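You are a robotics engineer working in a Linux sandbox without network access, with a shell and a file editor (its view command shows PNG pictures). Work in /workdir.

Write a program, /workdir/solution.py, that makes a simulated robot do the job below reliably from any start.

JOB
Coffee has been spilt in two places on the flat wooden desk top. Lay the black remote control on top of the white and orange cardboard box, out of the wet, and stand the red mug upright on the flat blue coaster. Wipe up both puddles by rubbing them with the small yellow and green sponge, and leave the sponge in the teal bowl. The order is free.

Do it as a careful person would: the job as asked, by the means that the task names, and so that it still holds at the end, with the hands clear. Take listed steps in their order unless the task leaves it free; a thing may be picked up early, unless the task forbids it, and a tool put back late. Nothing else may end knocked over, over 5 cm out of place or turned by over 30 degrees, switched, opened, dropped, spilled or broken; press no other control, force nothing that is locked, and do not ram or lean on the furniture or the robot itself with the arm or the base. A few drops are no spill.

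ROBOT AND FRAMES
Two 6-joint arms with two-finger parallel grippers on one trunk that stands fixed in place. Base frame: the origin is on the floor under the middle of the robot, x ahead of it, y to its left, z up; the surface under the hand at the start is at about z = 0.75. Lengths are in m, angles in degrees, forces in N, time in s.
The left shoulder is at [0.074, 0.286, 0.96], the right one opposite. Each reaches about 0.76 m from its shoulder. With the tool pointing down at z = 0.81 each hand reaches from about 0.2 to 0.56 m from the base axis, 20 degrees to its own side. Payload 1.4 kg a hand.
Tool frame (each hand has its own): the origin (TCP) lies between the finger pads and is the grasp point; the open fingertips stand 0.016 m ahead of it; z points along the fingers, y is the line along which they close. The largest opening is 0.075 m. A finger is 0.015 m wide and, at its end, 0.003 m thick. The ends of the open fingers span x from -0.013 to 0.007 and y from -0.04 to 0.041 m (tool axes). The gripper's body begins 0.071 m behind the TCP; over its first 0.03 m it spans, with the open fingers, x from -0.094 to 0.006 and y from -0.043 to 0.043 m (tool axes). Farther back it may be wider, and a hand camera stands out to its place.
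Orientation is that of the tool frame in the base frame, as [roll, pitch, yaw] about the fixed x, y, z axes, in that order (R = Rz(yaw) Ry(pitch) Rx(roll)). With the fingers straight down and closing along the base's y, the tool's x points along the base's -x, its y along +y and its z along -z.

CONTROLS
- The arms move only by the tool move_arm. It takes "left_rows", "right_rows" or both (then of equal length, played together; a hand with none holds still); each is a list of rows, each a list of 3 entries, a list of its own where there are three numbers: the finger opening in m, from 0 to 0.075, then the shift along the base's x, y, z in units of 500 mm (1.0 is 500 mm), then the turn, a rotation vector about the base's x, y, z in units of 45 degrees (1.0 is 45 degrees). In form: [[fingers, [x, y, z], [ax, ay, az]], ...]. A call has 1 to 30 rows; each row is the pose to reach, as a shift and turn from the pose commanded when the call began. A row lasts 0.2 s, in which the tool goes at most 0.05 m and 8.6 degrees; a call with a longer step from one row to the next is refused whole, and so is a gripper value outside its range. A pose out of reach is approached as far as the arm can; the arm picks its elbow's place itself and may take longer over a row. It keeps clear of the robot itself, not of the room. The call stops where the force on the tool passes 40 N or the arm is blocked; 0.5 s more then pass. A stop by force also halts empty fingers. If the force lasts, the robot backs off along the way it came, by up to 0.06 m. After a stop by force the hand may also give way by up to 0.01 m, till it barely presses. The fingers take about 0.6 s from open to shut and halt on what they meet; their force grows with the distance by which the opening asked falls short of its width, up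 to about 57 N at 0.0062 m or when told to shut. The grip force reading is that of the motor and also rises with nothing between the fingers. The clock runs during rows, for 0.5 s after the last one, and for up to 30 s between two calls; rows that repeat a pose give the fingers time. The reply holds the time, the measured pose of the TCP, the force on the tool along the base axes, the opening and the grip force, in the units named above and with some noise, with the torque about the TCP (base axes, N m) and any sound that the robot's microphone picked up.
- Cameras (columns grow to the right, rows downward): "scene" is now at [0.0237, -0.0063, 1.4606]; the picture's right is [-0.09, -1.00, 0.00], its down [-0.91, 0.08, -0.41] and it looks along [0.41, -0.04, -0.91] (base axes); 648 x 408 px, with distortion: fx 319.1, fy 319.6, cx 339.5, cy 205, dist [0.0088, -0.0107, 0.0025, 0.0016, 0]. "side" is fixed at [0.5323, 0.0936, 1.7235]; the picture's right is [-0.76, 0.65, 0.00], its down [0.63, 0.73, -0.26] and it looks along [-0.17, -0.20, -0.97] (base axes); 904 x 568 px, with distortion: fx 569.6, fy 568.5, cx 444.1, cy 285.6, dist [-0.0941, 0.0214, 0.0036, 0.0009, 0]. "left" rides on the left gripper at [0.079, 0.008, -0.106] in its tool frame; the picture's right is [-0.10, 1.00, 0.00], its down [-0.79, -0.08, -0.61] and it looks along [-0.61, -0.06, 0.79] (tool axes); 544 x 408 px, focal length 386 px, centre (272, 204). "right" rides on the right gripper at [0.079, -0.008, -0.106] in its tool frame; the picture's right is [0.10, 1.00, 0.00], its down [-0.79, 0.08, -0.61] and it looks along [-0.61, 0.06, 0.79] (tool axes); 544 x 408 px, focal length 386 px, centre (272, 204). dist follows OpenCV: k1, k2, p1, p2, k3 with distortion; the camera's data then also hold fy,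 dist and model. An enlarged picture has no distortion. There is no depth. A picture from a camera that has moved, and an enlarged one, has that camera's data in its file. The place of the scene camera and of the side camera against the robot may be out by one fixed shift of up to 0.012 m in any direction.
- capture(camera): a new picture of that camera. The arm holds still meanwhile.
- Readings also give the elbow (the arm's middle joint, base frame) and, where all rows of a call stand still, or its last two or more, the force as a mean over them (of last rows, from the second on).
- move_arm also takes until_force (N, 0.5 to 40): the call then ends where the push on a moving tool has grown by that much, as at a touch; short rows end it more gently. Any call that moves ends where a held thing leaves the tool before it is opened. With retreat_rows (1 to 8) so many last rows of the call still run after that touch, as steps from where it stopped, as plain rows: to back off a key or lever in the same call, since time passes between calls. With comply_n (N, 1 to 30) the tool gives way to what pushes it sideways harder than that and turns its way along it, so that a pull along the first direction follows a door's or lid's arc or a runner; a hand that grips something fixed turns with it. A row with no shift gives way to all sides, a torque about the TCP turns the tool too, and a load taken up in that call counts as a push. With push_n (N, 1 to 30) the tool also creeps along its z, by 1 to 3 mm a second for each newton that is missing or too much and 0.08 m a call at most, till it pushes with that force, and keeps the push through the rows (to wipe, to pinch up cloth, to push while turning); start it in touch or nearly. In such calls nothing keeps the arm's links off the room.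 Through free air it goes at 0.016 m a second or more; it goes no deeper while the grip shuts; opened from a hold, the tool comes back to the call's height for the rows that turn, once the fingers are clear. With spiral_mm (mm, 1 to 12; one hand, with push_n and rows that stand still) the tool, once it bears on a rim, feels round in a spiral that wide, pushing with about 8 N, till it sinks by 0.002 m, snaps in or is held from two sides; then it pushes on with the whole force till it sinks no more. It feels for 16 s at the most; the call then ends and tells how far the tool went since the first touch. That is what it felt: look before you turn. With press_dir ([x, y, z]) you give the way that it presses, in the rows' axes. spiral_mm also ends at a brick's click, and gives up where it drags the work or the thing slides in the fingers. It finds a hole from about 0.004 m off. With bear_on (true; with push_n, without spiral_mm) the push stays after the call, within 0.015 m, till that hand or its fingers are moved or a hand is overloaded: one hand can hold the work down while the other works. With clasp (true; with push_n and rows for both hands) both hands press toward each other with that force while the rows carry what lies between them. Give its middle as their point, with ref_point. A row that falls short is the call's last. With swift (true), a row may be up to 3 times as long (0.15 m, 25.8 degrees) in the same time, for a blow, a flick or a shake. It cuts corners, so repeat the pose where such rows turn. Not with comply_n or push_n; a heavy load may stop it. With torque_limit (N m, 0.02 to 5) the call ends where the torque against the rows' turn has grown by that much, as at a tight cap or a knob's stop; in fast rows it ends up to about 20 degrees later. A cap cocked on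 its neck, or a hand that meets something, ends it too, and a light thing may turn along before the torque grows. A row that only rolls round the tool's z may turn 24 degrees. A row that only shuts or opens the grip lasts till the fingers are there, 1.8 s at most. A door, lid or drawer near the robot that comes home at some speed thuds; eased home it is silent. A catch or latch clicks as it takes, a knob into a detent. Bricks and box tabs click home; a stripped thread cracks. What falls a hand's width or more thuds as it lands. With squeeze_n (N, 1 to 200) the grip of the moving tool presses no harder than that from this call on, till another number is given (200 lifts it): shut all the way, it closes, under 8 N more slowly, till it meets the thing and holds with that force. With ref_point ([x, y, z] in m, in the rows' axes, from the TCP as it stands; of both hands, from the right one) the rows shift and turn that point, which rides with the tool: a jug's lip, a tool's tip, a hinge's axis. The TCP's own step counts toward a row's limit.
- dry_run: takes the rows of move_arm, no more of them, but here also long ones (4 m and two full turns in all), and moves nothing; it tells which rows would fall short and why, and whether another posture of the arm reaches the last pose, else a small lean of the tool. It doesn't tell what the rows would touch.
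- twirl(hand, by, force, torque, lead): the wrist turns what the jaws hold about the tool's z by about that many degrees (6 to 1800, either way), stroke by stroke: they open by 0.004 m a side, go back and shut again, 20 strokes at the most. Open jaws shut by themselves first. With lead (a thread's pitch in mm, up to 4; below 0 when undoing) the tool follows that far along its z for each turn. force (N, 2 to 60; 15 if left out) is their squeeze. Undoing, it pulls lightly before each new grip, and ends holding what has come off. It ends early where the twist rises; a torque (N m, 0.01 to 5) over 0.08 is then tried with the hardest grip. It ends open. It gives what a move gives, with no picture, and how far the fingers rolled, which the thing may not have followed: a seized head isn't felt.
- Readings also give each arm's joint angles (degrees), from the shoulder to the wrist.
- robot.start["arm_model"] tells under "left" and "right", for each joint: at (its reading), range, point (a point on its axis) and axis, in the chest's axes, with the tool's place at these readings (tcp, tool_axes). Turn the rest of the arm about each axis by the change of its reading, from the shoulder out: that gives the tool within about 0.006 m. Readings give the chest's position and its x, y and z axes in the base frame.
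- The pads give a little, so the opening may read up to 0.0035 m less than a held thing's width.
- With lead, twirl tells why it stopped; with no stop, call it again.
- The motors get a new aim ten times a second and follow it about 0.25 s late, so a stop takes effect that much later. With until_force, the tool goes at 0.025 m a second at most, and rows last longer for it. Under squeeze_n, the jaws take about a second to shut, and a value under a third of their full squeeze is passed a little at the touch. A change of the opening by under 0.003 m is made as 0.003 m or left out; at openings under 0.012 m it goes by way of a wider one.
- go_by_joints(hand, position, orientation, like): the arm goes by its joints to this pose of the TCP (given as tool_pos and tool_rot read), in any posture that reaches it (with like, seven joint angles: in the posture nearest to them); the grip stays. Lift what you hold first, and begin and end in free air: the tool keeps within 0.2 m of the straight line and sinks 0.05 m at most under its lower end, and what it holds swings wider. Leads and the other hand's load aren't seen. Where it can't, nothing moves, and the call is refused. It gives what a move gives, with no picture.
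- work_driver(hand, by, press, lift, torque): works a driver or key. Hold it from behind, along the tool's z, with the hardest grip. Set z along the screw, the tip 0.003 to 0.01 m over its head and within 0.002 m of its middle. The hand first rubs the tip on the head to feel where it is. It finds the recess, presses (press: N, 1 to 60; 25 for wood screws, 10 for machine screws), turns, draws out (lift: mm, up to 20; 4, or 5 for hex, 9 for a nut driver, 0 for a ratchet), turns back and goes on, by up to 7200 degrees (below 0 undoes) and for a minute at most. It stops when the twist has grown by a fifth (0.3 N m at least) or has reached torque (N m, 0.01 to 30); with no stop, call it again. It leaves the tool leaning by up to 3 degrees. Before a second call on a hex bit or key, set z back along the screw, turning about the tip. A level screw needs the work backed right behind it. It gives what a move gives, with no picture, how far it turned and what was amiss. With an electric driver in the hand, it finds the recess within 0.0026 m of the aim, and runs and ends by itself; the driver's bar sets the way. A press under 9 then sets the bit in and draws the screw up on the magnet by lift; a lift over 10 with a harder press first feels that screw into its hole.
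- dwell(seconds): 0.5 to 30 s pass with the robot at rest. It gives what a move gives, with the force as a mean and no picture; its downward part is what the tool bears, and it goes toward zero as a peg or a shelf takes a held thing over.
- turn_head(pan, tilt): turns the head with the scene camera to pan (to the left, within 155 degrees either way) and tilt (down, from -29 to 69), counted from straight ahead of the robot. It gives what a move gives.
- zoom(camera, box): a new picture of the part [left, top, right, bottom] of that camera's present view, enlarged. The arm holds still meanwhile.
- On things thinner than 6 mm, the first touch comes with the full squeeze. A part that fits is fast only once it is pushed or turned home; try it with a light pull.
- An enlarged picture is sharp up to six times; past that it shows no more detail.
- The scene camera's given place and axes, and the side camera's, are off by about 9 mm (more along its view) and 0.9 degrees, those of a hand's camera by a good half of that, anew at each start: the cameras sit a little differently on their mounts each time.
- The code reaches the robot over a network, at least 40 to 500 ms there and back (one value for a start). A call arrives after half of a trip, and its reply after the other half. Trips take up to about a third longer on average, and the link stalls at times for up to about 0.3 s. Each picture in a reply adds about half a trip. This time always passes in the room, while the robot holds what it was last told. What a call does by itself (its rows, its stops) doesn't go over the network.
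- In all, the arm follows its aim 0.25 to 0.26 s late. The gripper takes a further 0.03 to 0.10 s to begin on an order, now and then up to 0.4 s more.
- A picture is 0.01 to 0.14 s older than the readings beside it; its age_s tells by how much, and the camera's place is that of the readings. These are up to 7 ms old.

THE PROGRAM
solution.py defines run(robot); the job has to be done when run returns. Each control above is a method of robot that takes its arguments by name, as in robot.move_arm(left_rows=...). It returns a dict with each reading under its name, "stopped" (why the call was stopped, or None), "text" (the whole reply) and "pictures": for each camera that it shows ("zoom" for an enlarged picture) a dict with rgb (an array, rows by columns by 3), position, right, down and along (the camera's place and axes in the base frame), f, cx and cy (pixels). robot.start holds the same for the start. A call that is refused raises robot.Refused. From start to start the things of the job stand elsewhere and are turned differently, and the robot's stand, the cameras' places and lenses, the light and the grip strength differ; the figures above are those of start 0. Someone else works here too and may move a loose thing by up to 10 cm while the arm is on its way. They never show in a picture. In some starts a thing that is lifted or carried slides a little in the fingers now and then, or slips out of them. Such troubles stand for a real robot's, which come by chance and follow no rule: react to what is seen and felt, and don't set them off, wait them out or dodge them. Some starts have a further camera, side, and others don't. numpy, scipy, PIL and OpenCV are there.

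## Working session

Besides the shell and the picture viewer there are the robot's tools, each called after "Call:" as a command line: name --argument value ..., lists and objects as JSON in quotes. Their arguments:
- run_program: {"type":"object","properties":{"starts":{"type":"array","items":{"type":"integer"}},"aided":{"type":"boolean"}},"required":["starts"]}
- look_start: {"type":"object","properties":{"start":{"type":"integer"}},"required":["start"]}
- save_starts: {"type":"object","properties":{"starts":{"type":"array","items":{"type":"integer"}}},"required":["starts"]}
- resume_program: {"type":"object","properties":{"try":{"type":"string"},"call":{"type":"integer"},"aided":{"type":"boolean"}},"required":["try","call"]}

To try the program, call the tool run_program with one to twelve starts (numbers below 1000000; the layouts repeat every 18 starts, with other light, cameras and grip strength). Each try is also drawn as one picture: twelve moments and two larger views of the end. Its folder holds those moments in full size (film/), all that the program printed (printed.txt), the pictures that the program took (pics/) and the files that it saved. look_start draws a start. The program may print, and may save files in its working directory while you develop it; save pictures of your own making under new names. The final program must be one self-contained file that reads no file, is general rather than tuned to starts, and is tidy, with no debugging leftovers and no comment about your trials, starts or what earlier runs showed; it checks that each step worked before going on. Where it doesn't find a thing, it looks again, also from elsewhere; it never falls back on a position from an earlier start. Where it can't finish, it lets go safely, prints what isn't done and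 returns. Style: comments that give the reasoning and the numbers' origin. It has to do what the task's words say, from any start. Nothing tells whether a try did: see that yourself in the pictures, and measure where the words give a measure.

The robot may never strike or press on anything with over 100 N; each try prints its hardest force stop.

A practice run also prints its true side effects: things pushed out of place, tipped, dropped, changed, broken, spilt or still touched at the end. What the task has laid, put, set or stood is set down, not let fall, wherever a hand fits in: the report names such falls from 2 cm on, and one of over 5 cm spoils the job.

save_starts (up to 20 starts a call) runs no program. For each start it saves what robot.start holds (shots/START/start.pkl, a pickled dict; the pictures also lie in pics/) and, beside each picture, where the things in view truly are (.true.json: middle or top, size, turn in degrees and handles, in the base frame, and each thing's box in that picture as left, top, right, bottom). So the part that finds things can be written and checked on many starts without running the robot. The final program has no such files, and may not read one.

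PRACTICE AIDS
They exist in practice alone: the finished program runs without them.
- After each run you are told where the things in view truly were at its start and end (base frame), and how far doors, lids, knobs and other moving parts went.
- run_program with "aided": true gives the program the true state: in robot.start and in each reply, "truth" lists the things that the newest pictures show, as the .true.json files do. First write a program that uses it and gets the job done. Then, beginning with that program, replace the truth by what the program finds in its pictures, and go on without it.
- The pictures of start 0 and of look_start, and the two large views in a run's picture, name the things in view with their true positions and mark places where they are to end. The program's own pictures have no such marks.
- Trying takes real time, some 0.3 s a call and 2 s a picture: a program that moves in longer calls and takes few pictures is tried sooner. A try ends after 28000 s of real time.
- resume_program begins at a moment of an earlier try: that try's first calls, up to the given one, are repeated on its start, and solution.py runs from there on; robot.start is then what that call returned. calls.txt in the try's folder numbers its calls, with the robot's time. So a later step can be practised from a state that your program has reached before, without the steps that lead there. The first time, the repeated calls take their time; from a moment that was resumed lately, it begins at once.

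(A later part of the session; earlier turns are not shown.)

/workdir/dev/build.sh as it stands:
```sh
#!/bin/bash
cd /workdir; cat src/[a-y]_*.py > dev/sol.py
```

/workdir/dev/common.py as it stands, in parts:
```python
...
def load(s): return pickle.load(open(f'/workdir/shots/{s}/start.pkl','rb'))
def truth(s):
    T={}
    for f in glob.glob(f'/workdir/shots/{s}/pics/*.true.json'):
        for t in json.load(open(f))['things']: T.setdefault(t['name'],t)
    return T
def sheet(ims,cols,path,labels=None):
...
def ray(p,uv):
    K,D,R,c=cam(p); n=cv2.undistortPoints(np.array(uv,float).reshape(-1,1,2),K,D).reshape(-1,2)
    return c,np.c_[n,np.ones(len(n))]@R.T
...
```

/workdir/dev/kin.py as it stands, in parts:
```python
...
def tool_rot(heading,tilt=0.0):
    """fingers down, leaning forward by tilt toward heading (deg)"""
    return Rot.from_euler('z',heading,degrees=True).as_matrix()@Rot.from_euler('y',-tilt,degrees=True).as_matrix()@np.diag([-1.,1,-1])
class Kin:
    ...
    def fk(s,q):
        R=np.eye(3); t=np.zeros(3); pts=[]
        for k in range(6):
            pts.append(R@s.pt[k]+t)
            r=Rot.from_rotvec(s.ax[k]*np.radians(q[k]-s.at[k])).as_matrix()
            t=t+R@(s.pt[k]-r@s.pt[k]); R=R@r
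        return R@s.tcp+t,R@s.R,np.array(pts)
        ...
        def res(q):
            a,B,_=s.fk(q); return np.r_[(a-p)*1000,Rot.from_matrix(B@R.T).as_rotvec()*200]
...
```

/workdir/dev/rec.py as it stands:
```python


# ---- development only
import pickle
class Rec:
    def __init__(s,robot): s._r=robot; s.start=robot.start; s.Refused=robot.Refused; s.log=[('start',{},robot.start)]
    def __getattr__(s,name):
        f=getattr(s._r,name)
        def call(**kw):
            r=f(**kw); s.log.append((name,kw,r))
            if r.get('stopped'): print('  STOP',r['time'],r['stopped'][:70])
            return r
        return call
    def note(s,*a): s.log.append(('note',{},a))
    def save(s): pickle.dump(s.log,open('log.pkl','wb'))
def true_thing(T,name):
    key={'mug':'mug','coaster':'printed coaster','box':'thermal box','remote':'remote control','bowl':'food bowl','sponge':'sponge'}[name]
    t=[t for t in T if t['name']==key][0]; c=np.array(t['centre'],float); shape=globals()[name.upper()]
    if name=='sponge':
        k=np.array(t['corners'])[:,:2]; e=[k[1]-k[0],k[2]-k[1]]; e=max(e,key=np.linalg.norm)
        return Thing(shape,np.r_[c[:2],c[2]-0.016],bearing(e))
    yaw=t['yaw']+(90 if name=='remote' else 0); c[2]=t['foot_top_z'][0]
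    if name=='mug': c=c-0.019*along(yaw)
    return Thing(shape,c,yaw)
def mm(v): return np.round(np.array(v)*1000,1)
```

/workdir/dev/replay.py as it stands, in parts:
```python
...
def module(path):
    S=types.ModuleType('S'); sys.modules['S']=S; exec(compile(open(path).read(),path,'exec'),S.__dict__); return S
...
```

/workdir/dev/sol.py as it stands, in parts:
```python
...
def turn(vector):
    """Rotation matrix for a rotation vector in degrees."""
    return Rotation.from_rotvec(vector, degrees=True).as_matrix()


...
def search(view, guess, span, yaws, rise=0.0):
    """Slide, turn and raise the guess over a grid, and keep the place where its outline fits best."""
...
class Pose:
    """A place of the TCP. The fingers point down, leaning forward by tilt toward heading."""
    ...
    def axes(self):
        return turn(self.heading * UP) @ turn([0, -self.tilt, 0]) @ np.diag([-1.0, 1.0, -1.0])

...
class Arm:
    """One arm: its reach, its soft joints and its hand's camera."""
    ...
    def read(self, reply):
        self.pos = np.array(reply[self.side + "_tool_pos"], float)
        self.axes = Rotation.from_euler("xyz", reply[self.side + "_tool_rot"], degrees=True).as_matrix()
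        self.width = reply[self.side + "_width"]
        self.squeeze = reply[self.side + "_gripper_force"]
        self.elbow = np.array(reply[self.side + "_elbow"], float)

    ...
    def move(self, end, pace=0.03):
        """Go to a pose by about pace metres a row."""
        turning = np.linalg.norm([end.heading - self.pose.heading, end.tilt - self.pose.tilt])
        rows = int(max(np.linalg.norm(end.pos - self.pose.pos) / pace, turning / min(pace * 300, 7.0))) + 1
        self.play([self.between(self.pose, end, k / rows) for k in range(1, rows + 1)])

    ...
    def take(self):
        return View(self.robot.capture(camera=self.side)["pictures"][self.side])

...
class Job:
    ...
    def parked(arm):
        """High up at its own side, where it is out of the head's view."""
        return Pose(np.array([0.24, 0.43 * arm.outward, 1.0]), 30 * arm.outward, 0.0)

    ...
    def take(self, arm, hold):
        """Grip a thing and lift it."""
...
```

Call:
run_program --starts '[19]' --aided true

```text
start 19: the program ran to its end; ended at 13 s after 42 calls; force stops 0; side effects: sponge was laid on the spill, not wiped over it; picture: runs/010_start19/film.png
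truly, at the start (base frame, m): remote control middle [0.44, -0.015, 0.76], turned -88.0 degrees; thermal box middle [0.459, 0.183, 0.783], turned -71.0 degrees; mug middle [0.312, 0.164, 0.8], turned -5.0 degrees; printed coaster middle [0.606, 0.127, 0.76], turned -2.0 degrees; sponge middle [0.287, -0.198, 0.766]; food bowl middle [0.503, -0.259, 0.771], turned -8.0 degrees; remote control dimmer key middle [0.435, -0.024, 0.771], slid to -0.0 (shut 0.0, open 0.002); remote control brighter key middle [0.46, -0.005, 0.771], slid to -0.0 (shut 0.0, open 0.002); remote control input key middle [0.485, -0.022, 0.771], slid to -0.0 (shut 0.0, open 0.002); remote control power key middle [0.508, -0.003, 0.771], slid to -0.0 (shut 0.0, open 0.002); lower boom arm middle [0.6, -0.406, 1.029], turned to -0.0 degrees (shut -25.0, open 20.0); upper boom arm middle [0.598, -0.118, 1.251], turned to -0.0 degrees (shut -20.0, open 45.0); black keyboard mute key middle [0.4, 0.372, 0.774], slid to -0.0 (shut 0.0, open 0.004); black keyboard number pad enter key middle [0.419, 0.372, 0.774], slid to -0.0 (shut 0.0, open 0.004); black keyboard number pad dot key middle [0.4, 0.391, 0.774], slid to -0.0 (shut 0.0, open 0.004); black keyboard calc key middle [0.438, 0.373, 0.774], slid to -0.0 (shut 0.0, open 0.004)
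truly, at the end (base frame, m): remote control middle [0.44, -0.015, 0.76], turned -88.0 degrees; thermal box middle [0.459, 0.183, 0.783], turned -71.0 degrees; mug middle [0.312, 0.164, 0.8], turned -5.0 degrees; printed coaster middle [0.606, 0.127, 0.76], turned -2.0 degrees; sponge middle [0.287, -0.198, 0.766]; food bowl middle [0.503, -0.259, 0.771], turned -8.0 degrees; gamepad right stick middle [0.302, 0.498, 0.799], turned to 0.0 degrees (shut -20.0, open 20.0); gamepad left stick middle [0.293, 0.541, 0.799], turned to 0.0 degrees (shut -20.0, open 20.0); gamepad pause key middle [0.324, 0.525, 0.791], slid to -0.0 (shut 0.0, open 0.002); gamepad middle [0.291, 0.519, 0.773], turned -78.0 degrees; gamepad cross key middle [0.31, 0.568, 0.791], slid to -0.0 (shut 0.0, open 0.002); black keyboard down key middle [0.398, 0.448, 0.774], slid to -0.0 (shut 0.0, open 0.004); black keyboard right key middle [0.399, 0.429, 0.774], slid to -0.0 (shut 0.0, open 0.004); black keyboard left key middle [0.398, 0.467, 0.774], slid to -0.0 (shut 0.0, open 0.004); black keyboard number pad zero key middle [0.399, 0.41, 0.774], slid to -0.0 (shut 0.0, open 0.004); black keyboard right ctrl key middle [0.397, 0.486, 0.774], slid to -0.0 (shut 0.0, open 0.004)
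truly, parts that move: remote control dimmer key slides from 0 (shut) to 2 (open) mm: -0 at the start, -0 to -0 on the way, -0 at the end; remote control brighter key slides from 0 (shut) to 2 (open) mm: -0 at the start, -0 to -0 on the way, -0 at the end; remote control input key slides from 0 (shut) to 2 (open) mm: -0 at the start, -0 to -0 on the way, -0 at the end; remote control power key slides from 0 (shut) to 2 (open) mm: -0 at the start, -0 to -0 on the way, -0 at the end; lower boom arm turns from -25 (shut) to 20 (open) degrees: -0 at the start, -0 to -0 on the way, -0 at the end; upper boom arm turns from -20 (shut) to 45 (open) degrees: -0 at the start, -0 to -0 on the way, -0 at the end; black keyboard mute key slides from 0 (shut) to 4 (open) mm: -0 at the start, -0 to -0 on the way, -0 at the end; black keyboard number pad enter key slides from 0 (shut) to 4 (open) mm: -0 at the start, -0 to -0 on the way, -0 at the end
8 m and 0.0 degrees; no clear posture reaches the last pose from here; it does with the tool turned by [-19.
left 162 15 -54.0 
left 162 22 -54.0 
left 162 30 -54.0 
left 162 45 -10.0 
left 162 60 -10.0 
left 110 -40 None every row is in reach
left 110 -25 None 
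left 110 -10 None 
left 110 0 None 
left 110 8 None every row is in reach
left 110 15 None 
left 110 22 None 
left 110 30 None 
left 110 45 None 
left 110 60 None 
right 145 -40 -32.0 right hand would fall short: row 12, 13, 14, 15, 16, 17, 18, 19, 20, 21, 22, 23, 24, 25, 26, 27, 28, 29, 30 (row 12: the arm would meet the robot's body; short by 0.008 m and 0.0 degrees; no clear posture reaches the last pose fro
right 145 -25 -32.0 
right 145 -10 -32.0 
right 145 0 -32.0 
right 145 8 -32.0 right hand would fall short: row 12, 13, 14, 15, 16, 17, 18, 19, 20, 21, 22, 23, 24, 25, 26, 27, 28, 29, 30 (row 12: the arm would meet the robot's body; short by 0.009 m and 0.0 degrees; no clear posture reaches the last pose fro
right 145 15 -32.0 
right 145 22 -32.0 
right 145 30 -32.0 
right 145 45 -32.0 
right 145 60 -10.0 
time: 11.5
left_tool_pos: [0.2426, 0.4325, 0.9991]
left_tool_rot: [179.5, 0.4, -150.0]
left_force: [2.4, 0.5, -0.1]
left_moment: [0.1, -0.05, 0.09]
left_width: 0.075
left_gripper_force: 0.0
left_joint angles: [-34.7, -0.9, 0.0, 101.0, 79.4, 90.5, -4.7]
left_elbow: [0.073, 0.3091, 1.2241]
right_tool_pos: [0.2891, -0.1668, 1.0263]
right_tool_rot: [179.4, 0.1, 179.8]
right_force: [0.5, 0.5, -0.4]
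right_moment: [0.03, 0.0, 0.0]
right_width: 0.075
right_gripper_force: 0.0
right_joint angles: [25.7, 7.4, 0.0, 86.1, 86.2, 89.5, 25.9]
right_elbow: [0.1089, -0.277, 1.2223]
chest position: [0.0001, 0.0001, 0.96]
chest axes: [[1.0, 0.0001, 0.0], [-0.0001, 1.0, 0.0], [0.0, 0.0, 1.0]]
head pan, tilt: [5.6, 61.9]
time: 12.5
left_tool_pos: [0.2425, 0.4325, 0.999]
left_tool_rot: [179.5, 0.4, -150.0]
left_force: [3.0, 0.9, 0.8]
left_moment: [0.09, 0.01, 0.04]
left_width: 0.075
left_gripper_force: 0.0
left_joint angles: [-34.7, -0.9, 0.0, 101.1, 79.4, 90.5, -4.7]
left_elbow: [0.073, 0.3091, 1.2241]
right_tool_pos: [0.2891, -0.1668, 1.0263]
right_tool_rot: [179.4, 0.1, 179.8]
right_force: [0.0, -0.3, 0.4]
right_moment: [0.05, 0.03, -0.02]
right_width: 0.075
right_gripper_force: 0.0
right_joint angles: [25.7, 7.4, 0.0, 86.1, 86.2, 89.5, 25.9]
right_elbow: [0.1089, -0.277, 1.2223]
chest position: [0.0001, 0.0001, 0.96]
chest axes: [[1.0, 0.0, 0.0], [0.0, 1.0, 0.0], [0.0, 0.0, 1.0]]
head pan, tilt: [5.6, 61.9]
```

```bash
cd /workdir; cut -c1-170 runs/010_start19/printed.txt | head -32
```

```text
left 145 -40 -32.0 left hand would fall short: row 12, 13, 14, 15, 16, 17, 18, 19, 20, 21, 22, 23, 24, 25, 26, 27, 28, 29, 30 (row 12: the arm would meet the robot's body
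left 145 -25 -32.0 
left 145 -10 -32.0 
left 145 0 -32.0 
left 145 8 -32.0 left hand would fall short: row 12, 13, 14, 15, 16, 17, 18, 19, 20, 21, 22, 23, 24, 25, 26, 27, 28, 29, 30 (row 12: the arm would meet the robot's body; 
left 145 15 -32.0 
left 145 22 -32.0 
left 145 30 -32.0 
left 145 45 -32.0 
left 145 60 -10.0 
left 162 -40 -10.0 left hand would fall short: row 1, 2, 3, 4, 23, 24, 25, 26, 27, 28, 29, 30 (row 1: the arm would meet the robot's body; short by 0.027 m and 4.0 degree
left 162 -25 -54.0 
left 162 -10 -54.0 
left 162 0 -54.0 
left 162 8 -54.0 left hand would fall short: row 23, 24, 25, 26, 27, 28, 29, 30 (row 23: the arm would meet the robot's body; short by 0.008 m and 0.0 degrees; no clear p
left 162 15 -54.0 
left 162 22 -54.0 
left 162 30 -54.0 
left 162 45 -10.0 
left 162 60 -10.0 
left 110 -40 None every row is in reach
left 110 -25 None 
left 110 -10 None 
left 110 0 None 
left 110 8 None every row is in reach
left 110 15 None 
left 110 22 None 
left 110 30 None 
left 110 45 None 
left 110 60 None 
right 145 -40 -32.0 right hand would fall short: row 12, 13, 14, 15, 16, 17, 18, 19, 20, 21, 22, 23, 24, 25, 26, 27, 28, 29, 30 (row 12: the arm would meet the robot's bo
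right 145 -25 -32.0 
```

```bash
cd /workdir; cat dev/kin.py > solution.py; cat >> solution.py <<'E'

import re,pickle
def run(robot):
    side='left'
    K=Kin(robot.start,side); out=[]
    p0=np.array(robot.start[side+'_tool_pos']); R0=Rot.from_euler('xyz',robot.start[side+'_tool_rot'],degrees=True).as_matrix()
    for sway,roll in ((90,0),(60,-30),(120,30),(90,60),(90,-60),(60,0),(40,-50),(140,50)):
        line=[]
        for el in range(115,176,6):
            rows=[];qs=np.arange(-20,87,3.6)
            for pitch in qs:
                q=[0,-35,el,pitch,sway,roll]
                p,R,_=K.fk(q)
                rows.append([0.075,((p-p0)/0.5).tolist(),(Rot.from_matrix(R@R0.T).as_rotvec(degrees=True)/45).tolist()])
            try:
                t=robot.dry_run(**{side+'_rows':rows})['text']
                m=re.search(r'row (\d+)',t)
                line.append((el,round(qs[int(m.group(1))-1]) if m else None))
            except robot.Refused as e: line.append((el,'ref'))
        print(sway,roll,line)
    # how near to its own base / platform can the tool come
    for z in (0.78,0.84,0.9):
      for tilt in (0,25,50):
        line=[]
        for y in (0.45,0.3,0.2,0.1,0.0):
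            rows=[];xs=np.arange(0.40,0.10,-0.01)[:30]
            for x in xs:
                R=tool_rot(np.degrees(np.arctan2(y-0.3,x-0.06)),tilt); p=np.array([x,y,z])
                rows.append([0.075,((p-p0)/0.5).tolist(),(Rot.from_matrix(R@R0.T).as_rotvec(degrees=True)/45).tolist()])
            try:
                t=robot.dry_run(**{side+'_rows':rows})['text']
                m=re.search(r'row (\d+)',t); w=re.search(r'\(row \d+: ([^;]*)',t)
                line.append((y,round(xs[int(m.group(1))-1],2) if m else None,w.group(1)[-14:] if w else ''))
            except robot.Refused as e: line.append((y,'ref'))
        print(z,tilt,line)
E
```

```text
(no output)
```

Call:
run_program --starts '[19]' --aided true

```text
start 19: the program ran to its end; ended at 32 s after 133 calls; force stops 0; side effects: sponge was laid on the spill, not wiped over it; picture: runs/011_start19/film.png
truly, at the start (base frame, m): remote control middle [0.44, -0.015, 0.76], turned -88.0 degrees; thermal box middle [0.459, 0.183, 0.783], turned -71.0 degrees; mug middle [0.312, 0.164, 0.8], turned -5.0 degrees; printed coaster middle [0.606, 0.127, 0.76], turned -2.0 degrees; sponge middle [0.287, -0.198, 0.766]; food bowl middle [0.503, -0.259, 0.771], turned -8.0 degrees; remote control dimmer key middle [0.435, -0.024, 0.771], slid to -0.0 (shut 0.0, open 0.002); remote control brighter key middle [0.46, -0.005, 0.771], slid to -0.0 (shut 0.0, open 0.002); remote control input key middle [0.485, -0.022, 0.771], slid to -0.0 (shut 0.0, open 0.002); remote control power key middle [0.508, -0.003, 0.771], slid to -0.0 (shut 0.0, open 0.002); lower boom arm middle [0.6, -0.406, 1.029], turned to -0.0 degrees (shut -25.0, open 20.0); upper boom arm middle [0.598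, -0.118, 1.251], turned to -0.0 degrees (shut -20.0, open 45.0); black keyboard mute key middle [0.4, 0.372, 0.774], slid to -0.0 (shut 0.0, open 0.004); black keyboard number pad enter key middle [0.419, 0.372, 0.774], slid to -0.0 (shut 0.0, open 0.004); black keyboard number pad dot key middle [0.4, 0.391, 0.774], slid to -0.0 (shut 0.0, open 0.004); black keyboard calc key middle [0.438, 0.373, 0.774], slid to -0.0 (shut 0.0, open 0.004)
truly, at the end (base frame, m): remote control middle [0.44, -0.015, 0.76], turned -88.0 degrees; thermal box middle [0.459, 0.183, 0.783], turned -71.0 degrees; mug middle [0.312, 0.164, 0.8], turned -5.0 degrees; printed coaster middle [0.606, 0.127, 0.76], turned -2.0 degrees; sponge middle [0.287, -0.198, 0.766]; food bowl middle [0.503, -0.259, 0.771], turned -8.0 degrees; remote control dimmer key middle [0.435, -0.024, 0.771], slid to -0.0 (shut 0.0, open 0.002); remote control brighter key middle [0.46, -0.005, 0.771], slid to -0.0 (shut 0.0, open 0.002); remote control input key middle [0.485, -0.022, 0.771], slid to -0.0 (shut 0.0, open 0.002); remote control power key middle [0.508, -0.003, 0.771], slid to -0.0 (shut 0.0, open 0.002); lower boom arm middle [0.6, -0.406, 1.029], turned to -0.0 degrees (shut -25.0, open 20.0); upper boom arm middle [0.598, -0.118, 1.251], turned to -0.0 degrees (shut -20.0, open 45.0); black keyboard mute key middle [0.4, 0.372, 0.774], slid to -0.0 (shut 0.0, open 0.004); black keyboard number pad enter key middle [0.419, 0.372, 0.774], slid to -0.0 (shut 0.0, open 0.004); black keyboard number pad dot key middle [0.4, 0.391, 0.774], slid to -0.0 (shut 0.0, open 0.004); black keyboard calc key middle [0.438, 0.373, 0.774], slid to -0.0 (shut 0.0, open 0.004)
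truly, parts that move: remote control dimmer key slides from 0 (shut) to 2 (open) mm: -0 at the start, -0 to -0 on the way, -0 at the end; remote control brighter key slides from 0 (shut) to 2 (open) mm: -0 at the start, -0 to -0 on the way, -0 at the end; remote control input key slides from 0 (shut) to 2 (open) mm: -0 at the start, -0 to -0 on the way, -0 at the end; remote control power key slides from 0 (shut) to 2 (open) mm: -0 at the start, -0 to -0 on the way, -0 at the end; lower boom arm turns from -25 (shut) to 20 (open) degrees: -0 at the start, -0 to -0 on the way, -0 at the end; upper boom arm turns from -20 (shut) to 45 (open) degrees: -0 at the start, -0 to -0 on the way, -0 at the end; black keyboard mute key slides from 0 (shut) to 4 (open) mm: -0 at the start, -0 to -0 on the way, -0 at the end; black keyboard number pad enter key slides from 0 (shut) to 4 (open) mm: -0 at the start, -0 to -0 on the way, -0 at the end
63), (151, 56), (157, 45), (163, 34), (169, 20), (175, 9)]
90 -60 [(115, None), (121, None), (127, None), (133, 84), (139, 74), (145, 63), (151, 59), (157, 45), (163, 34), (169, 20), (175, 9)]
60 0 [(115, None), (121, None), (127, None), (133, 81), (139, 52), (145, 38), (151, 30), (157, 23), (163, 20), (169, 9), (175, -20)]
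40 -50 [(115, None), (121, None), (127, None), (133, 84), (139, 70), (145, 63), (151, 59), (157, 56), (163, 45), (169, 16), (175, 5)]
140 50 [(115, None), (121, None), (127, None), (133, 81), (139, 66), (145, 56), (151, 52), (157, 48), (163, 38), (169, 12), (175, 2)]
0.78 0 [(0.45, np.float64(0.13), "e robot's body"), (0.3, np.float64(0.19), "e robot's body"), (0.2, np.float64(0.2), "e robot's body"), (0.1, np.float64(0.21), "e robot's body"), (0.0, np.float64(0.21), "e robot's body")]
0.78 25 [(0.45, np.float64(0.29), "e robot's body"), (0.3, np.float64(0.3), "e robot's body"), (0.2, np.float64(0.29), "e robot's body"), (0.1, np.float64(0.26), "e robot's body"), (0.0, np.float64(0.23), "e robot's body")]
0.78 50 [(0.45, np.float64(0.3), "e robot's body"), (0.3, np.float64(0.32), "e robot's body"), (0.2, np.float64(0.31), "e robot's body"), (0.1, np.float64(0.28), "e robot's body"), (0.0, np.float64(0.24), "e robot's body")]
0.84 0 [(0.45, np.float64(0.13), "e robot's body"), (0.3, np.float64(0.22), "e robot's body"), (0.2, np.float64(0.19), "e robot's body"), (0.1, np.float64(0.2), "e robot's body"), (0.0, np.float64(0.26), ' the other arm')]
0.84 25 [(0.45, np.float64(0.18), "e robot's body"), (0.3, np.float64(0.25), "e robot's body"), (0.2, np.float64(0.22), "e robot's body"), (0.1, np.float64(0.2), "e robot's body"), (0.0, np.float64(0.21), "e robot's body")]
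0.84 50 [(0.45, np.float64(0.3), "e robot's body"), (0.3, np.float64(0.32), "e robot's body"), (0.2, np.float64(0.3), "e robot's body"), (0.1, np.float64(0.28), "e robot's body"), (0.0, np.float64(0.24), "e robot's body")]
0.9 0 [(0.45, None, ''), (0.3, np.float64(0.2), "e robot's body"), (0.2, np.float64(0.17), "e robot's body"), (0.1, None, ''), (0.0, np.float64(0.32), ' the other arm')]
0.9 25 [(0.45, np.float64(0.2), "e robot's body"), (0.3, np.float64(0.26), "e robot's body"), (0.2, np.float64(0.24), "e robot's body"), (0.1, np.float64(0.12), "e robot's body"), (0.0, None, '')]
0.9 50 [(0.45, np.float64(0.21), "e robot's body"), (0.3, np.float64(0.27), "e robot's body"), (0.2, np.float64(0.24), "e robot's body"), (0.1, np.float64(0.14), "e robot's body"), (0.0, None, '')]
```

```bash
cd /workdir; head -8 runs/011_start19/printed.txt
```

```text
90 0 [(115, None), (121, None), (127, None), (133, 77), (139, 52), (145, 38), (151, 30), (157, 23), (163, 20), (169, 12), (175, -20)]
60 -30 [(115, None), (121, None), (127, None), (133, None), (139, 66), (145, 56), (151, 48), (157, 41), (163, 30), (169, 2), (175, -9)]
120 30 [(115, None), (121, None), (127, None), (133, 84), (139, 59), (145, 45), (151, 38), (157, 34), (163, 27), (169, -2), (175, -13)]
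90 60 [(115, None), (121, None), (127, None), (133, 81), (139, 74), (145, 63), (151, 56), (157, 45), (163, 34), (169, 20), (175, 9)]
90 -60 [(115, None), (121, None), (127, None), (133, 84), (139, 74), (145, 63), (151, 59), (157, 45), (163, 34), (169, 20), (175, 9)]
60 0 [(115, None), (121, None), (127, None), (133, 81), (139, 52), (145, 38), (151, 30), (157, 23), (163, 20), (169, 9), (175, -20)]
40 -50 [(115, None), (121, None), (127, None), (133, 84), (139, 70), (145, 63), (151, 59), (157, 56), (163, 45), (169, 16), (175, 5)]
140 50 [(115, None), (121, None), (127, None), (133, 81), (139, 66), (145, 56), (151, 52), (157, 48), (163, 38), (169, 12), (175, 2)]
```

```bash
cd /workdir/dev; python tl.py 009_start19 46 58 | cut -c1-200; python - <<'E'
from common import *; from kin import *
L=pickle.load(open('/workdir/runs/009_start19/log.pkl','rb')); K=Kin(L[0][2],'left')
for i,(n,k,r) in enumerate(L):
    if n=='move_arm' and r['stopped'] and 'blocked' in r['stopped']:
        q=np.array(r['left_joint angles'])[[0,1,3,4,5,6]]; p,R,pts=K.fk(q); print(i,p,pts[2],pts[3],pts[4],r['left_force'])
E
```

```text
46 c:left
47 70s l n7 [0.485 0.015 0.823] lag[47 28 23] h11 t24 w66.0 g0 F[-9  6  0] 
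48 c:left
49 71s l n1 [0.483 0.012 0.819] lag[51 32 27] h11 t24 w66.0 g0 F[1 0 2] 
50 73s l n6 [0.486 0.017 0.921] lag[46 30 -9] h10 t24 w66.0 g0 F[-3  2  0] 
51 77s l n16 [0.31  0.405 0.989] lag[ 70 -25 -11] h21 t10 w75.0 g0 F[-2 -3 -2] stopped in row 16 (left hand): the arm was blocked (forearm ['the left forearm leant on something, up to 36 N', 'hardest 
52 79s l n3 [0.303 0.383 0.981] lag[ -7 -22  -8] h17 t5 w75.0 g0 F[  9 -14   0] ['the left forearm leant on something, up to 17 N', 'hardest press of base, trunk or arm so far: 36 N', 'stops so far: 1
53 80s l n2 [0.278 0.378 0.997] lag[ 38 -52  -3] h15 t1 w75.0 g0 F[ 3 -3  2] stopped in row 2 (left hand): the arm was blocked (forearm o['the left forearm leant on something, up to 46 N', 'hardest pr
54 81s l n1 [0.279 0.378 0.996] lag[ 1  0 -1] h15 t2 w75.0 g0 F[ 2 -2  2] ['hardest press of base, trunk or arm so far: 45 N', 'stops so far: 2']
55 82s l n3 [0.273 0.378 0.998] lag[ 33 -52  -2] h15 t0 w75.0 g0 F[ 1 -5  0] stopped in row 3 (left hand): the arm was blocked (forearm o['the left forearm leant on something, up to 46 N', 'hardest pr
56 83s l n1 [0.273 0.377 0.998] lag[ 0 -1  0] h15 t0 w75.0 g0 F[ 1 -3  1] ['hardest press of base, trunk or arm so far: 45 N', 'stops so far: 3']
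57 85s l n3 [0.27  0.376 0.999] lag[ 30 -54  -1] h15 t0 w75.0 g0 F[ 1 -8 -2] stopped in row 3 (left hand): the arm was blocked (forearm o['the left forearm leant on something, up to 45 N', 'hardest pr
58 z:scene
51 [0.3102 0.4054 0.9894] [0.1361 0.3245 1.2171] [0.3763 0.4015 1.224 ] [0.4085 0.4119 1.1472] [-2.1, -3.3, -2.0]
53 [0.2784 0.3773 0.9967] [0.0773 0.306  1.224 ] [0.3153 0.3884 1.2379] [0.3542 0.4019 1.1648] [2.7, -3.2, 1.9]
55 [0.2728 0.3775 0.9985] [0.0755 0.3054 1.224 ] [0.3134 0.3882 1.2392] [0.3512 0.4014 1.1655] [0.6, -4.8, -0.2]
57 [0.27   0.3762 0.999 ] [0.0751 0.3053 1.224 ] [0.3126 0.3889 1.2391] [0.3497 0.402  1.1651] [0.6, -7.5, -1.7]
59 [0.3631 0.289  0.9546] [0.1059 0.2991 1.2227] [0.3569 0.2938 1.1988] [0.4104 0.2927 1.1342] [-1.2, 0.0, -1.2]
61 [0.3267 0.308  0.9577] [0.1045 0.3017 1.2229] [0.3556 0.3109 1.2002] [0.3995 0.3125 1.1288] [-1.8, -3.2, -1.1]
63 [0.3189 0.3095 0.9601] [0.104  0.3018 1.2229] [0.3552 0.3119 1.2016] [0.3969 0.3136 1.1289] [0.2, -2.3, -0.5]
65 [0.3101 0.3145 0.9623] [0.1026 0.3026 1.223 ] [0.3536 0.3175 1.2026] [0.3931 0.3198 1.1287] [0.8, 0.3, -0.1]
103 [0.3672 0.3179 0.9486] [0.1241 0.3033 1.2203] [0.3746 0.3159 1.1933] [0.4227 0.3184 1.1247] [-0.7, 0.0, -0.3]
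```

View /workdir/runs/009_start19/film.png

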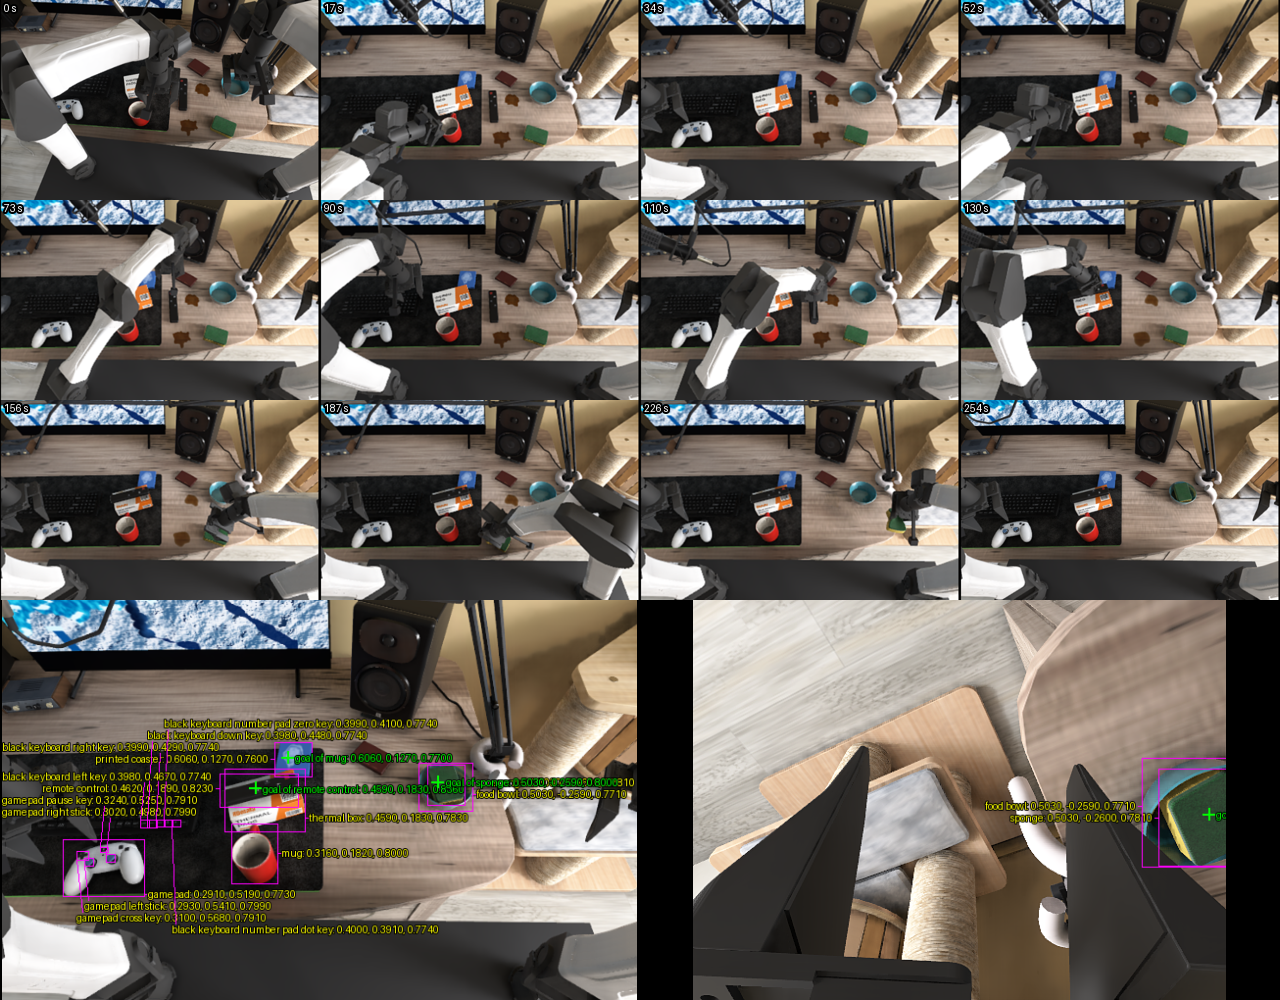

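```bash
cd /workdir/dev; ls ../shots | tr '\n' ' '; python - <<'E'
from common import *
for s in sorted(map(int,os.listdir('/workdir/shots'))):
    S=load(s); T=truth(s)
    print(s,list(S['pictures']),S['head pan, tilt'],[ (k,T[k]['centre']) for k in T if 'mic' in k or 'boom' in k or 'cradle' in k])
E
```

```text
0 1 10 11 12 13 14 15 16 17 2 3 4 5 6 7 8 9 0 ['scene', 'right', 'left', 'side'] [-5.1, 65.7] [('lower boom arm', [0.65, -0.456, 1.029]), ('upper boom arm', [0.648, -0.168, 1.251])]
1 ['scene', 'right', 'left', 'side'] [-3.8, 59.7] [('lower boom arm', [0.6, -0.406, 1.029]), ('upper boom arm', [0.598, -0.118, 1.251])]
2 ['scene', 'right', 'left', 'side'] [-16.0, 59.2] []
3 ['scene', 'right', 'left', 'side'] [17.3, 59.8] []
4 ['scene', 'right', 'left', 'side'] [3.7, 54.4] []
5 ['scene', 'right', 'left', 'side'] [13.9, 49.4] []
6 ['scene', 'right', 'left', 'side'] [-2.3, 58.7] []
7 ['scene', 'right', 'left', 'side'] [-10.1, 68.8] []
8 ['scene', 'right', 'left', 'side'] [-10.3, 51.8] []
9 ['scene', 'right', 'left', 'side'] [7.0, 60.9] []
10 ['scene', 'right', 'left', 'side'] [-6.7, 57.4] []
11 ['scene', 'right', 'left', 'side'] [5.0, 64.5] [('upper boom arm', [0.598, -0.118, 1.251]), ('lower boom arm', [0.6, -0.406, 1.029])]
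12 ['scene', 'right', 'left', 'side'] [-14.9, 66.5] [('upper boom arm', [0.648, -0.118, 1.251])]
13 ['scene', 'right', 'left', 'side'] [-14.3, 62.2] []
14 ['scene', 'right', 'left', 'side'] [-22.4, 60.6] []
15 ['scene', 'right', 'left', 'side'] [-10.5, 58.5] []
16 ['scene', 'right', 'left', 'side'] [-3.2, 56.5] []
17 ['scene', 'right', 'left', 'side'] [-1.4, 53.3] []
```

View /workdir/start0/pics/000_side.png

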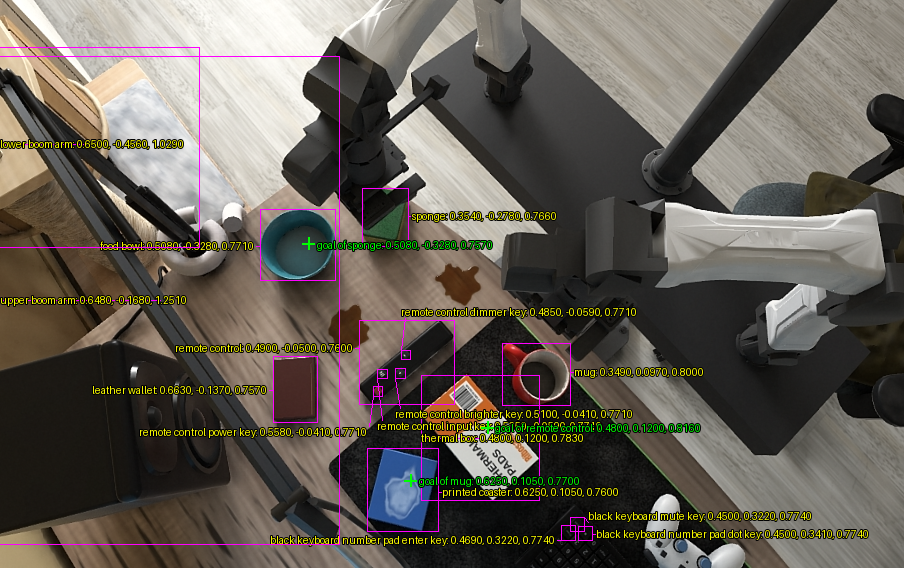

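```bash
cd /workdir; bash dev/build.sh; cat dev/sol.py dev/rec.py > solution.py; cat >> solution.py <<'E'

def run(robot):
    robot=Rec(robot)
    L,R=Arm(robot,'left'),Arm(robot,'right'); L.opening=R.opening=0.075
    for a in (L,R): a.move(Job.parked(a),0.045)
    robot.turn_head(pan=40,tilt=30); robot.capture(camera='scene')
    L.move(Pose(np.array([0.30,0.62,0.95]),0,55),0.04); L.take()
    L.move(Pose(np.array([0.20,0.66,0.95]),30,20),0.04)
    robot.capture(camera='scene')
    R.move(Pose(np.array([0.30,-0.05,0.98]),55,55),0.04); R.take()
    R.move(Pose(np.array([0.45,0.02,0.98]),80,55),0.04); R.take()
    robot.save()
E
```

```text
(no output)
```

Call:
run_program --starts '[19]' --aided true

```text
start 19: the program ran to its end; ended at 20 s after 12 calls; force stops 0; side effects: sponge was laid on the spill, not wiped over it; picture: runs/012_start19/film.png
truly, at the start (base frame, m): remote control middle [0.44, -0.015, 0.76], turned -88.0 degrees; thermal box middle [0.459, 0.183, 0.783], turned -71.0 degrees; mug middle [0.312, 0.164, 0.8], turned -5.0 degrees; printed coaster middle [0.606, 0.127, 0.76], turned -2.0 degrees; sponge middle [0.287, -0.198, 0.766]; food bowl middle [0.503, -0.259, 0.771], turned -8.0 degrees; remote control dimmer key middle [0.435, -0.024, 0.771], slid to -0.0 (shut 0.0, open 0.002); remote control brighter key middle [0.46, -0.005, 0.771], slid to -0.0 (shut 0.0, open 0.002); remote control input key middle [0.485, -0.022, 0.771], slid to -0.0 (shut 0.0, open 0.002); remote control power key middle [0.508, -0.003, 0.771], slid to -0.0 (shut 0.0, open 0.002); lower boom arm middle [0.6, -0.406, 1.029], turned to -0.0 degrees (shut -25.0, open 20.0); upper boom arm middle [0.598, -0.118, 1.251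], turned to -0.0 degrees (shut -20.0, open 45.0); black keyboard mute key middle [0.4, 0.372, 0.774], slid to -0.0 (shut 0.0, open 0.004); black keyboard number pad enter key middle [0.419, 0.372, 0.774], slid to -0.0 (shut 0.0, open 0.004); black keyboard number pad dot key middle [0.4, 0.391, 0.774], slid to -0.0 (shut 0.0, open 0.004); black keyboard calc key middle [0.438, 0.373, 0.774], slid to -0.0 (shut 0.0, open 0.004)
truly, at the end (base frame, m): remote control middle [0.44, -0.015, 0.76], turned -88.0 degrees; thermal box middle [0.459, 0.183, 0.783], turned -71.0 degrees; mug middle [0.312, 0.164, 0.8], turned -5.0 degrees; printed coaster middle [0.606, 0.127, 0.76], turned -2.0 degrees; sponge middle [0.287, -0.198, 0.766]; food bowl middle [0.503, -0.259, 0.771], turned -8.0 degrees; remote control brighter key middle [0.46, -0.005, 0.771], slid to -0.0 (shut 0.0, open 0.002); remote control dimmer key middle [0.435, -0.024, 0.771], slid to -0.0 (shut 0.0, open 0.002); remote control input key middle [0.485, -0.022, 0.771], slid to -0.0 (shut 0.0, open 0.002); remote control power key middle [0.508, -0.003, 0.771], slid to -0.0 (shut 0.0, open 0.002); gamepad left stick middle [0.293, 0.541, 0.799], turned to 0.0 degrees (shut -20.0, open 20.0); gamepad cross key middle [0.31, 0.568, 0.791], slid to -0.0 (shut 0.0, open 0.002); gamepad pause key middle [0.324, 0.525, 0.791], slid to -0.0 (shut 0.0, open 0.002); gamepad right stick middle [0.302, 0.498, 0.799], turned to 0.0 degrees (shut -20.0, open 20.0); gamepad middle [0.291, 0.519, 0.773], turned -78.0 degrees; black keyboard alt key middle [0.392, 0.664, 0.774], slid to -0.0 (shut 0.0, open 0.004)
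truly, parts that move: remote control dimmer key slides from 0 (shut) to 2 (open) mm: -0 at the start, -0 to -0 on the way, -0 at the end; remote control brighter key slides from 0 (shut) to 2 (open) mm: -0 at the start, -0 to -0 on the way, -0 at the end; remote control input key slides from 0 (shut) to 2 (open) mm: -0 at the start, -0 to -0 on the way, -0 at the end; remote control power key slides from 0 (shut) to 2 (open) mm: -0 at the start, -0 to -0 on the way, -0 at the end; lower boom arm turns from -25 (shut) to 20 (open) degrees: -0 at the start, -0 to -0 on the way, -0 at the end; upper boom arm turns from -20 (shut) to 45 (open) degrees: -0 at the start, -0 to -0 on the way, -0 at the end; black keyboard mute key slides from 0 (shut) to 4 (open) mm: -0 at the start, -0 to -0 on the way, -0 at the end; black keyboard number pad enter key slides from 0 (shut) to 4 (open) mm: -0 at the start, -0 to -0 on the way, -0 at the end
```

```bash
cd /workdir/dev; python - <<'E'
from common import *
L=pickle.load(open('/workdir/runs/012_start19/log.pkl','rb'))
P=[(i,list(r['pictures'].values())[0]) for i,(n,k,r) in enumerate(L) if n=='capture']
ims=[]
for i,p in P:
    im=(255*(p['rgb']/255.)**0.6).astype(np.uint8).copy()
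    for x in range(0,im.shape[1],100): cv2.line(im,(x,0),(x,8),(255,255,0))
    for y in range(0,im.shape[0],100): cv2.line(im,(0,y),(8,y),(255,255,0))
    ims.append(im); print(i,p['position'])
sheet(ims[1:],2,'a.png',[i for i,_ in P][1:])
E
```

```text
4 [0.0398 0.0718 1.519 ]
6 [0.165  0.6238 0.9463]
8 [0.0398 0.0718 1.519 ]
10 [ 0.232  -0.1647  0.9758]
12 [ 0.4331 -0.1142  0.9809]
```

View /workdir/dev/a.png

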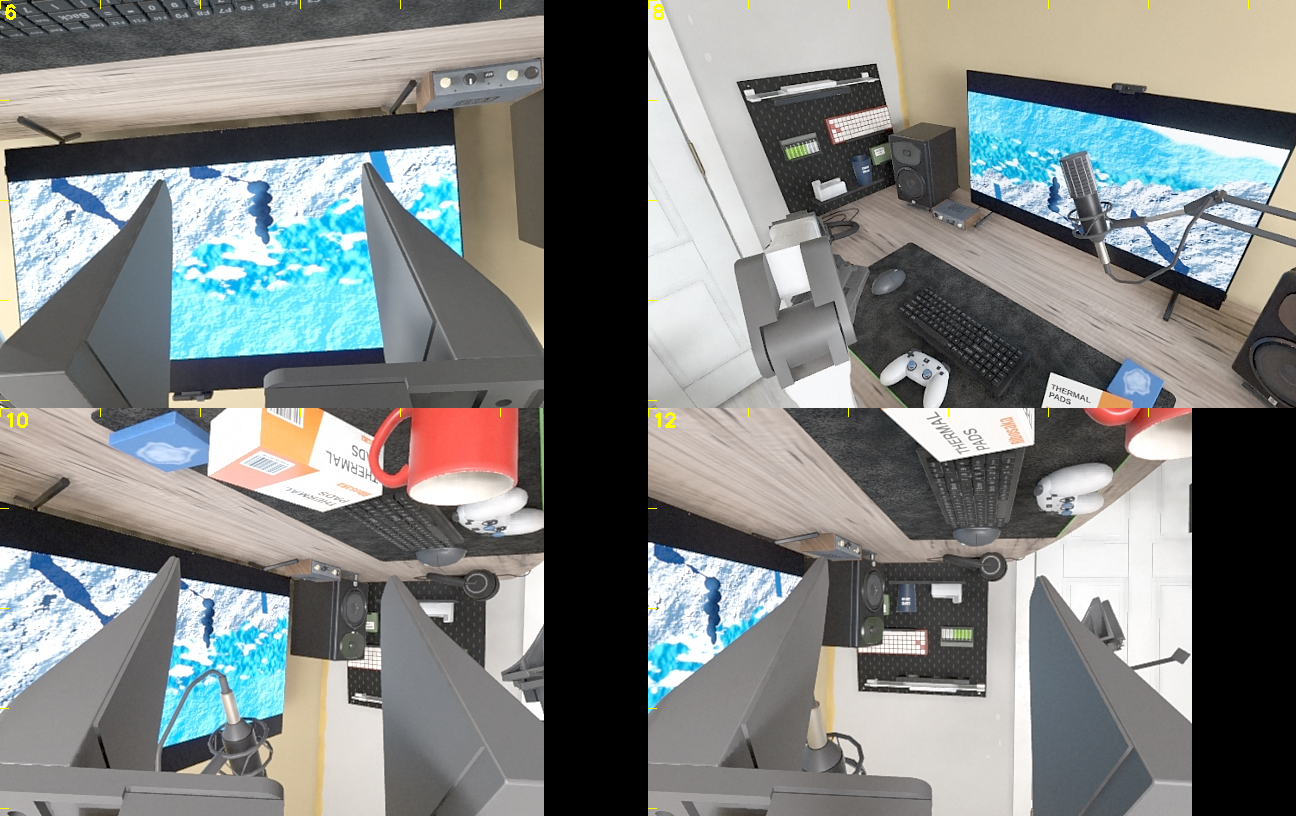

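```bash
cd /workdir/dev; python - <<'E'
from common import *
L=pickle.load(open('/workdir/runs/012_start19/log.pkl','rb'))
P={i:list(r['pictures'].values())[0] for i,(n,k,r) in enumerate(L) if n=='capture'}
def tri(obs):
    A=np.zeros((3,3));b=np.zeros(3);rs=[]
    for i,uv in obs:
        c,d=ray(P[i],uv); d=d[0]/np.linalg.norm(d[0]); M=np.eye(3)-np.outer(d,d); A+=M;b+=M@c; rs.append((c,M))
    x=np.linalg.solve(A,b); return x,[round(float(np.linalg.norm(M@(x-c))),3) for c,M in rs]
print('plug end',tri([(8,(460,263)),(10,(226,282)),(12,(168,295))]))
print('mic bottom',tri([(8,(453,243)),(10,(235,314)),(12,(171,337))]))
print('cradle',tri([(8,(442,222)),(10,(245,340))]))
print('loop',tri([(8,(470,279)),(10,(213,265))]))
for name,uv in (('top',(427,157)),('joint',(572,195)),('arm mid',(520,214)),('loop2',(520,262))):
  c,d=ray(P[8],uv); print(name,[ (c+d[0]*(x-c[0])/d[0][0]).round(3) for x in (.45,.5,.55,.6)])
E
```

```text
plug end (array([0.5574, 0.2257, 1.1007]), [0.013, 0.015, 0.01])
mic bottom (array([0.553 , 0.2425, 1.145 ]), [0.01, 0.017, 0.011])
cradle (array([0.534 , 0.2596, 1.1906]), [0.008, 0.008])
loop (array([0.5501, 0.197 , 1.0824]), [0.011, 0.011])
top [array([0.45 , 0.258, 1.344]), array([0.5  , 0.281, 1.322]), array([0.55 , 0.304, 1.301]), array([0.6  , 0.327, 1.279])]
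joint [array([0.45 , 0.086, 1.344]), array([0.5  , 0.088, 1.323]), array([0.55 , 0.09 , 1.302]), array([0.6  , 0.091, 1.281])]
arm mid [array([0.45 , 0.129, 1.303]), array([0.5  , 0.136, 1.277]), array([0.55 , 0.143, 1.251]), array([0.6  , 0.149, 1.224])]
loop2 [array([0.45 , 0.112, 1.237]), array([0.5  , 0.117, 1.203]), array([0.55 , 0.122, 1.169]), array([0.6  , 0.127, 1.134])]
```

```bash
cd /workdir/dev; cat > mic.py <<'E'
"""mic.py RUN...: least gap between the left wrist and the microphone along the commanded rows"""
import sys; from common import *; from replay import module
OFF={0:(0,0),1:(-.05,.05),2:(0,.05),3:(0,.1),4:(0,0),5:(0,.1),6:(0,0),7:(-.05,.05),8:(0,0),9:(.05,.1),10:(0,.1),11:(-.05,.05),12:(0,.05),13:(.05,.05),14:(-.05,0),15:(.05,.05),16:(.05,.1),17:(0,0)}
def mic(start):
    o=np.r_[np.array(OFF[start%18])-OFF[1],0]
    B=[]
    for a,b,r in (((.557,.226,1.10),(.553,.243,1.145),.01),((.55,.245,1.16),(.50,.28,1.31),.028),((.54,.255,1.175),(.53,.265,1.205),.045),((.6,.09,1.28),(.6,-.4,1.25),.02),((.6,.09,1.28),(.55,.24,1.2),.012)):
        B+=[np.r_[np.array(a)+(np.array(b)-a)*t+o,r] for t in np.linspace(0,1,14)]
    return np.array(B)
def balls(arm,pos,axes):
    wrist,link,out=arm.wrist(pos,axes); centre=wrist+0.074*link; front=np.cross(link,np.cross([0,0,1.],out))
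    rest=np.array([(x,y,-0.076) for x in (0.006,-0.094) for y in (-0.043,0.043)])@axes.T+pos
    return np.vstack([np.r_[centre,.035],np.r_[centre+.055*front,.037],np.r_[wrist,.05],np.c_[rest,np.full(4,.005)]])
def gap(B,M): return (np.linalg.norm(B[:,None,:3]-M[:,:3],axis=2)-B[:,None,3]-M[:,3]).min()
if __name__=='__main__':
  S=module('/workdir/dev/sol.py')
  for run in sys.argv[1:]:
    L=pickle.load(open(f'/workdir/runs/{run}/log.pkl','rb')); M=mic(int(run.split('start')[1]))
    class R: start=L[0][2]
    arms={s:S.Arm(R,s) for s in('left','right')}; res=[]
    for i,(n,k,r) in enumerate(L):
        if n!='move_arm': continue
        s='left' if 'left_rows' in k else 'right'; a=arms[s]
        for j,row in enumerate(k[s+'_rows']):
            p=a.pos+0.5*np.array(row[1]); A=S.turn(45*np.array(row[2]))@a.axes
            res.append((gap(balls(a,p,A),M),i,j,s[0],p.round(3).tolist()))
        a.read(r)
    res.sort(); seen=[]; out=[]
    for g,i,j,s,p in res:
        if all(abs(i-x)>4 for x in seen): seen.append(i); out.append(f'{g*1000:.0f}mm@{i}.{j}{s}{p}')
    print(run,*out[:3])
E
python mic.py $(cd ../runs; ls -d 00[5-9]* | while read r; do [ -f $r/log.pkl ] && echo $r; done) 2>&1 | tail -30
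```

```text
005_start0 79mm@1.6l[0.326, 0.222, 1.003]
005_start14 34mm@1.6l[0.328, 0.222, 0.99]
005_start9 135mm@1.5l[0.322, 0.282, 0.991]
006_start0 79mm@1.6l[0.326, 0.222, 1.003] 264mm@9.3r[0.28, -0.394, 0.954] 316mm@14.0r[0.359, -0.271, 0.798]
007_start0 80mm@1.6l[0.328, 0.245, 1.003] 263mm@9.3r[0.281, -0.394, 0.954] 289mm@61.2r[0.345, -0.231, 0.856]
008_start0 -36mm@24.13l[0.654, 0.131, 0.914] -31mm@39.0l[0.645, 0.137, 0.917] 0mm@30.0l[0.645, 0.136, 0.871]
008_start14 -13mm@36.4l[0.587, 0.177, 0.925] -13mm@24.12l[0.591, 0.169, 0.91] 11mm@66.0l[0.432, 0.204, 0.925]
008_start3 -11mm@34.1l[0.578, 0.285, 0.937] 24mm@61.2l[0.461, 0.259, 0.932] 53mm@51.0l[0.488, 0.194, 0.876]
008_start9 21mm@38.2l[0.738, 0.203, 0.93] 22mm@28.0l[0.739, 0.205, 0.891] 35mm@23.15l[0.705, 0.199, 0.896]
009_start19 -46mm@51.7l[0.488, 0.259, 0.948] -17mm@44.6l[0.433, 0.294, 0.945] 3mm@103.0l[0.441, 0.246, 0.928]
009_start20
009_start22 8mm@45.3l[0.553, 0.218, 0.929] 25mm@27.0l[0.624, 0.115, 0.893] 34mm@32.0l[0.624, 0.115, 0.874]
009_start25
009_start3 -7mm@110.0l[0.491, 0.276, 0.921] 11mm@78.7l[0.445, 0.284, 0.948] 20mm@65.2l[0.54, 0.274, 0.933]
009_start30
009_start31
009_start9 4mm@50.1l[0.611, 0.281, 0.936] 32mm@34.0l[0.698, 0.203, 0.903] 36mm@39.0l[0.698, 0.203, 0.889]
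```

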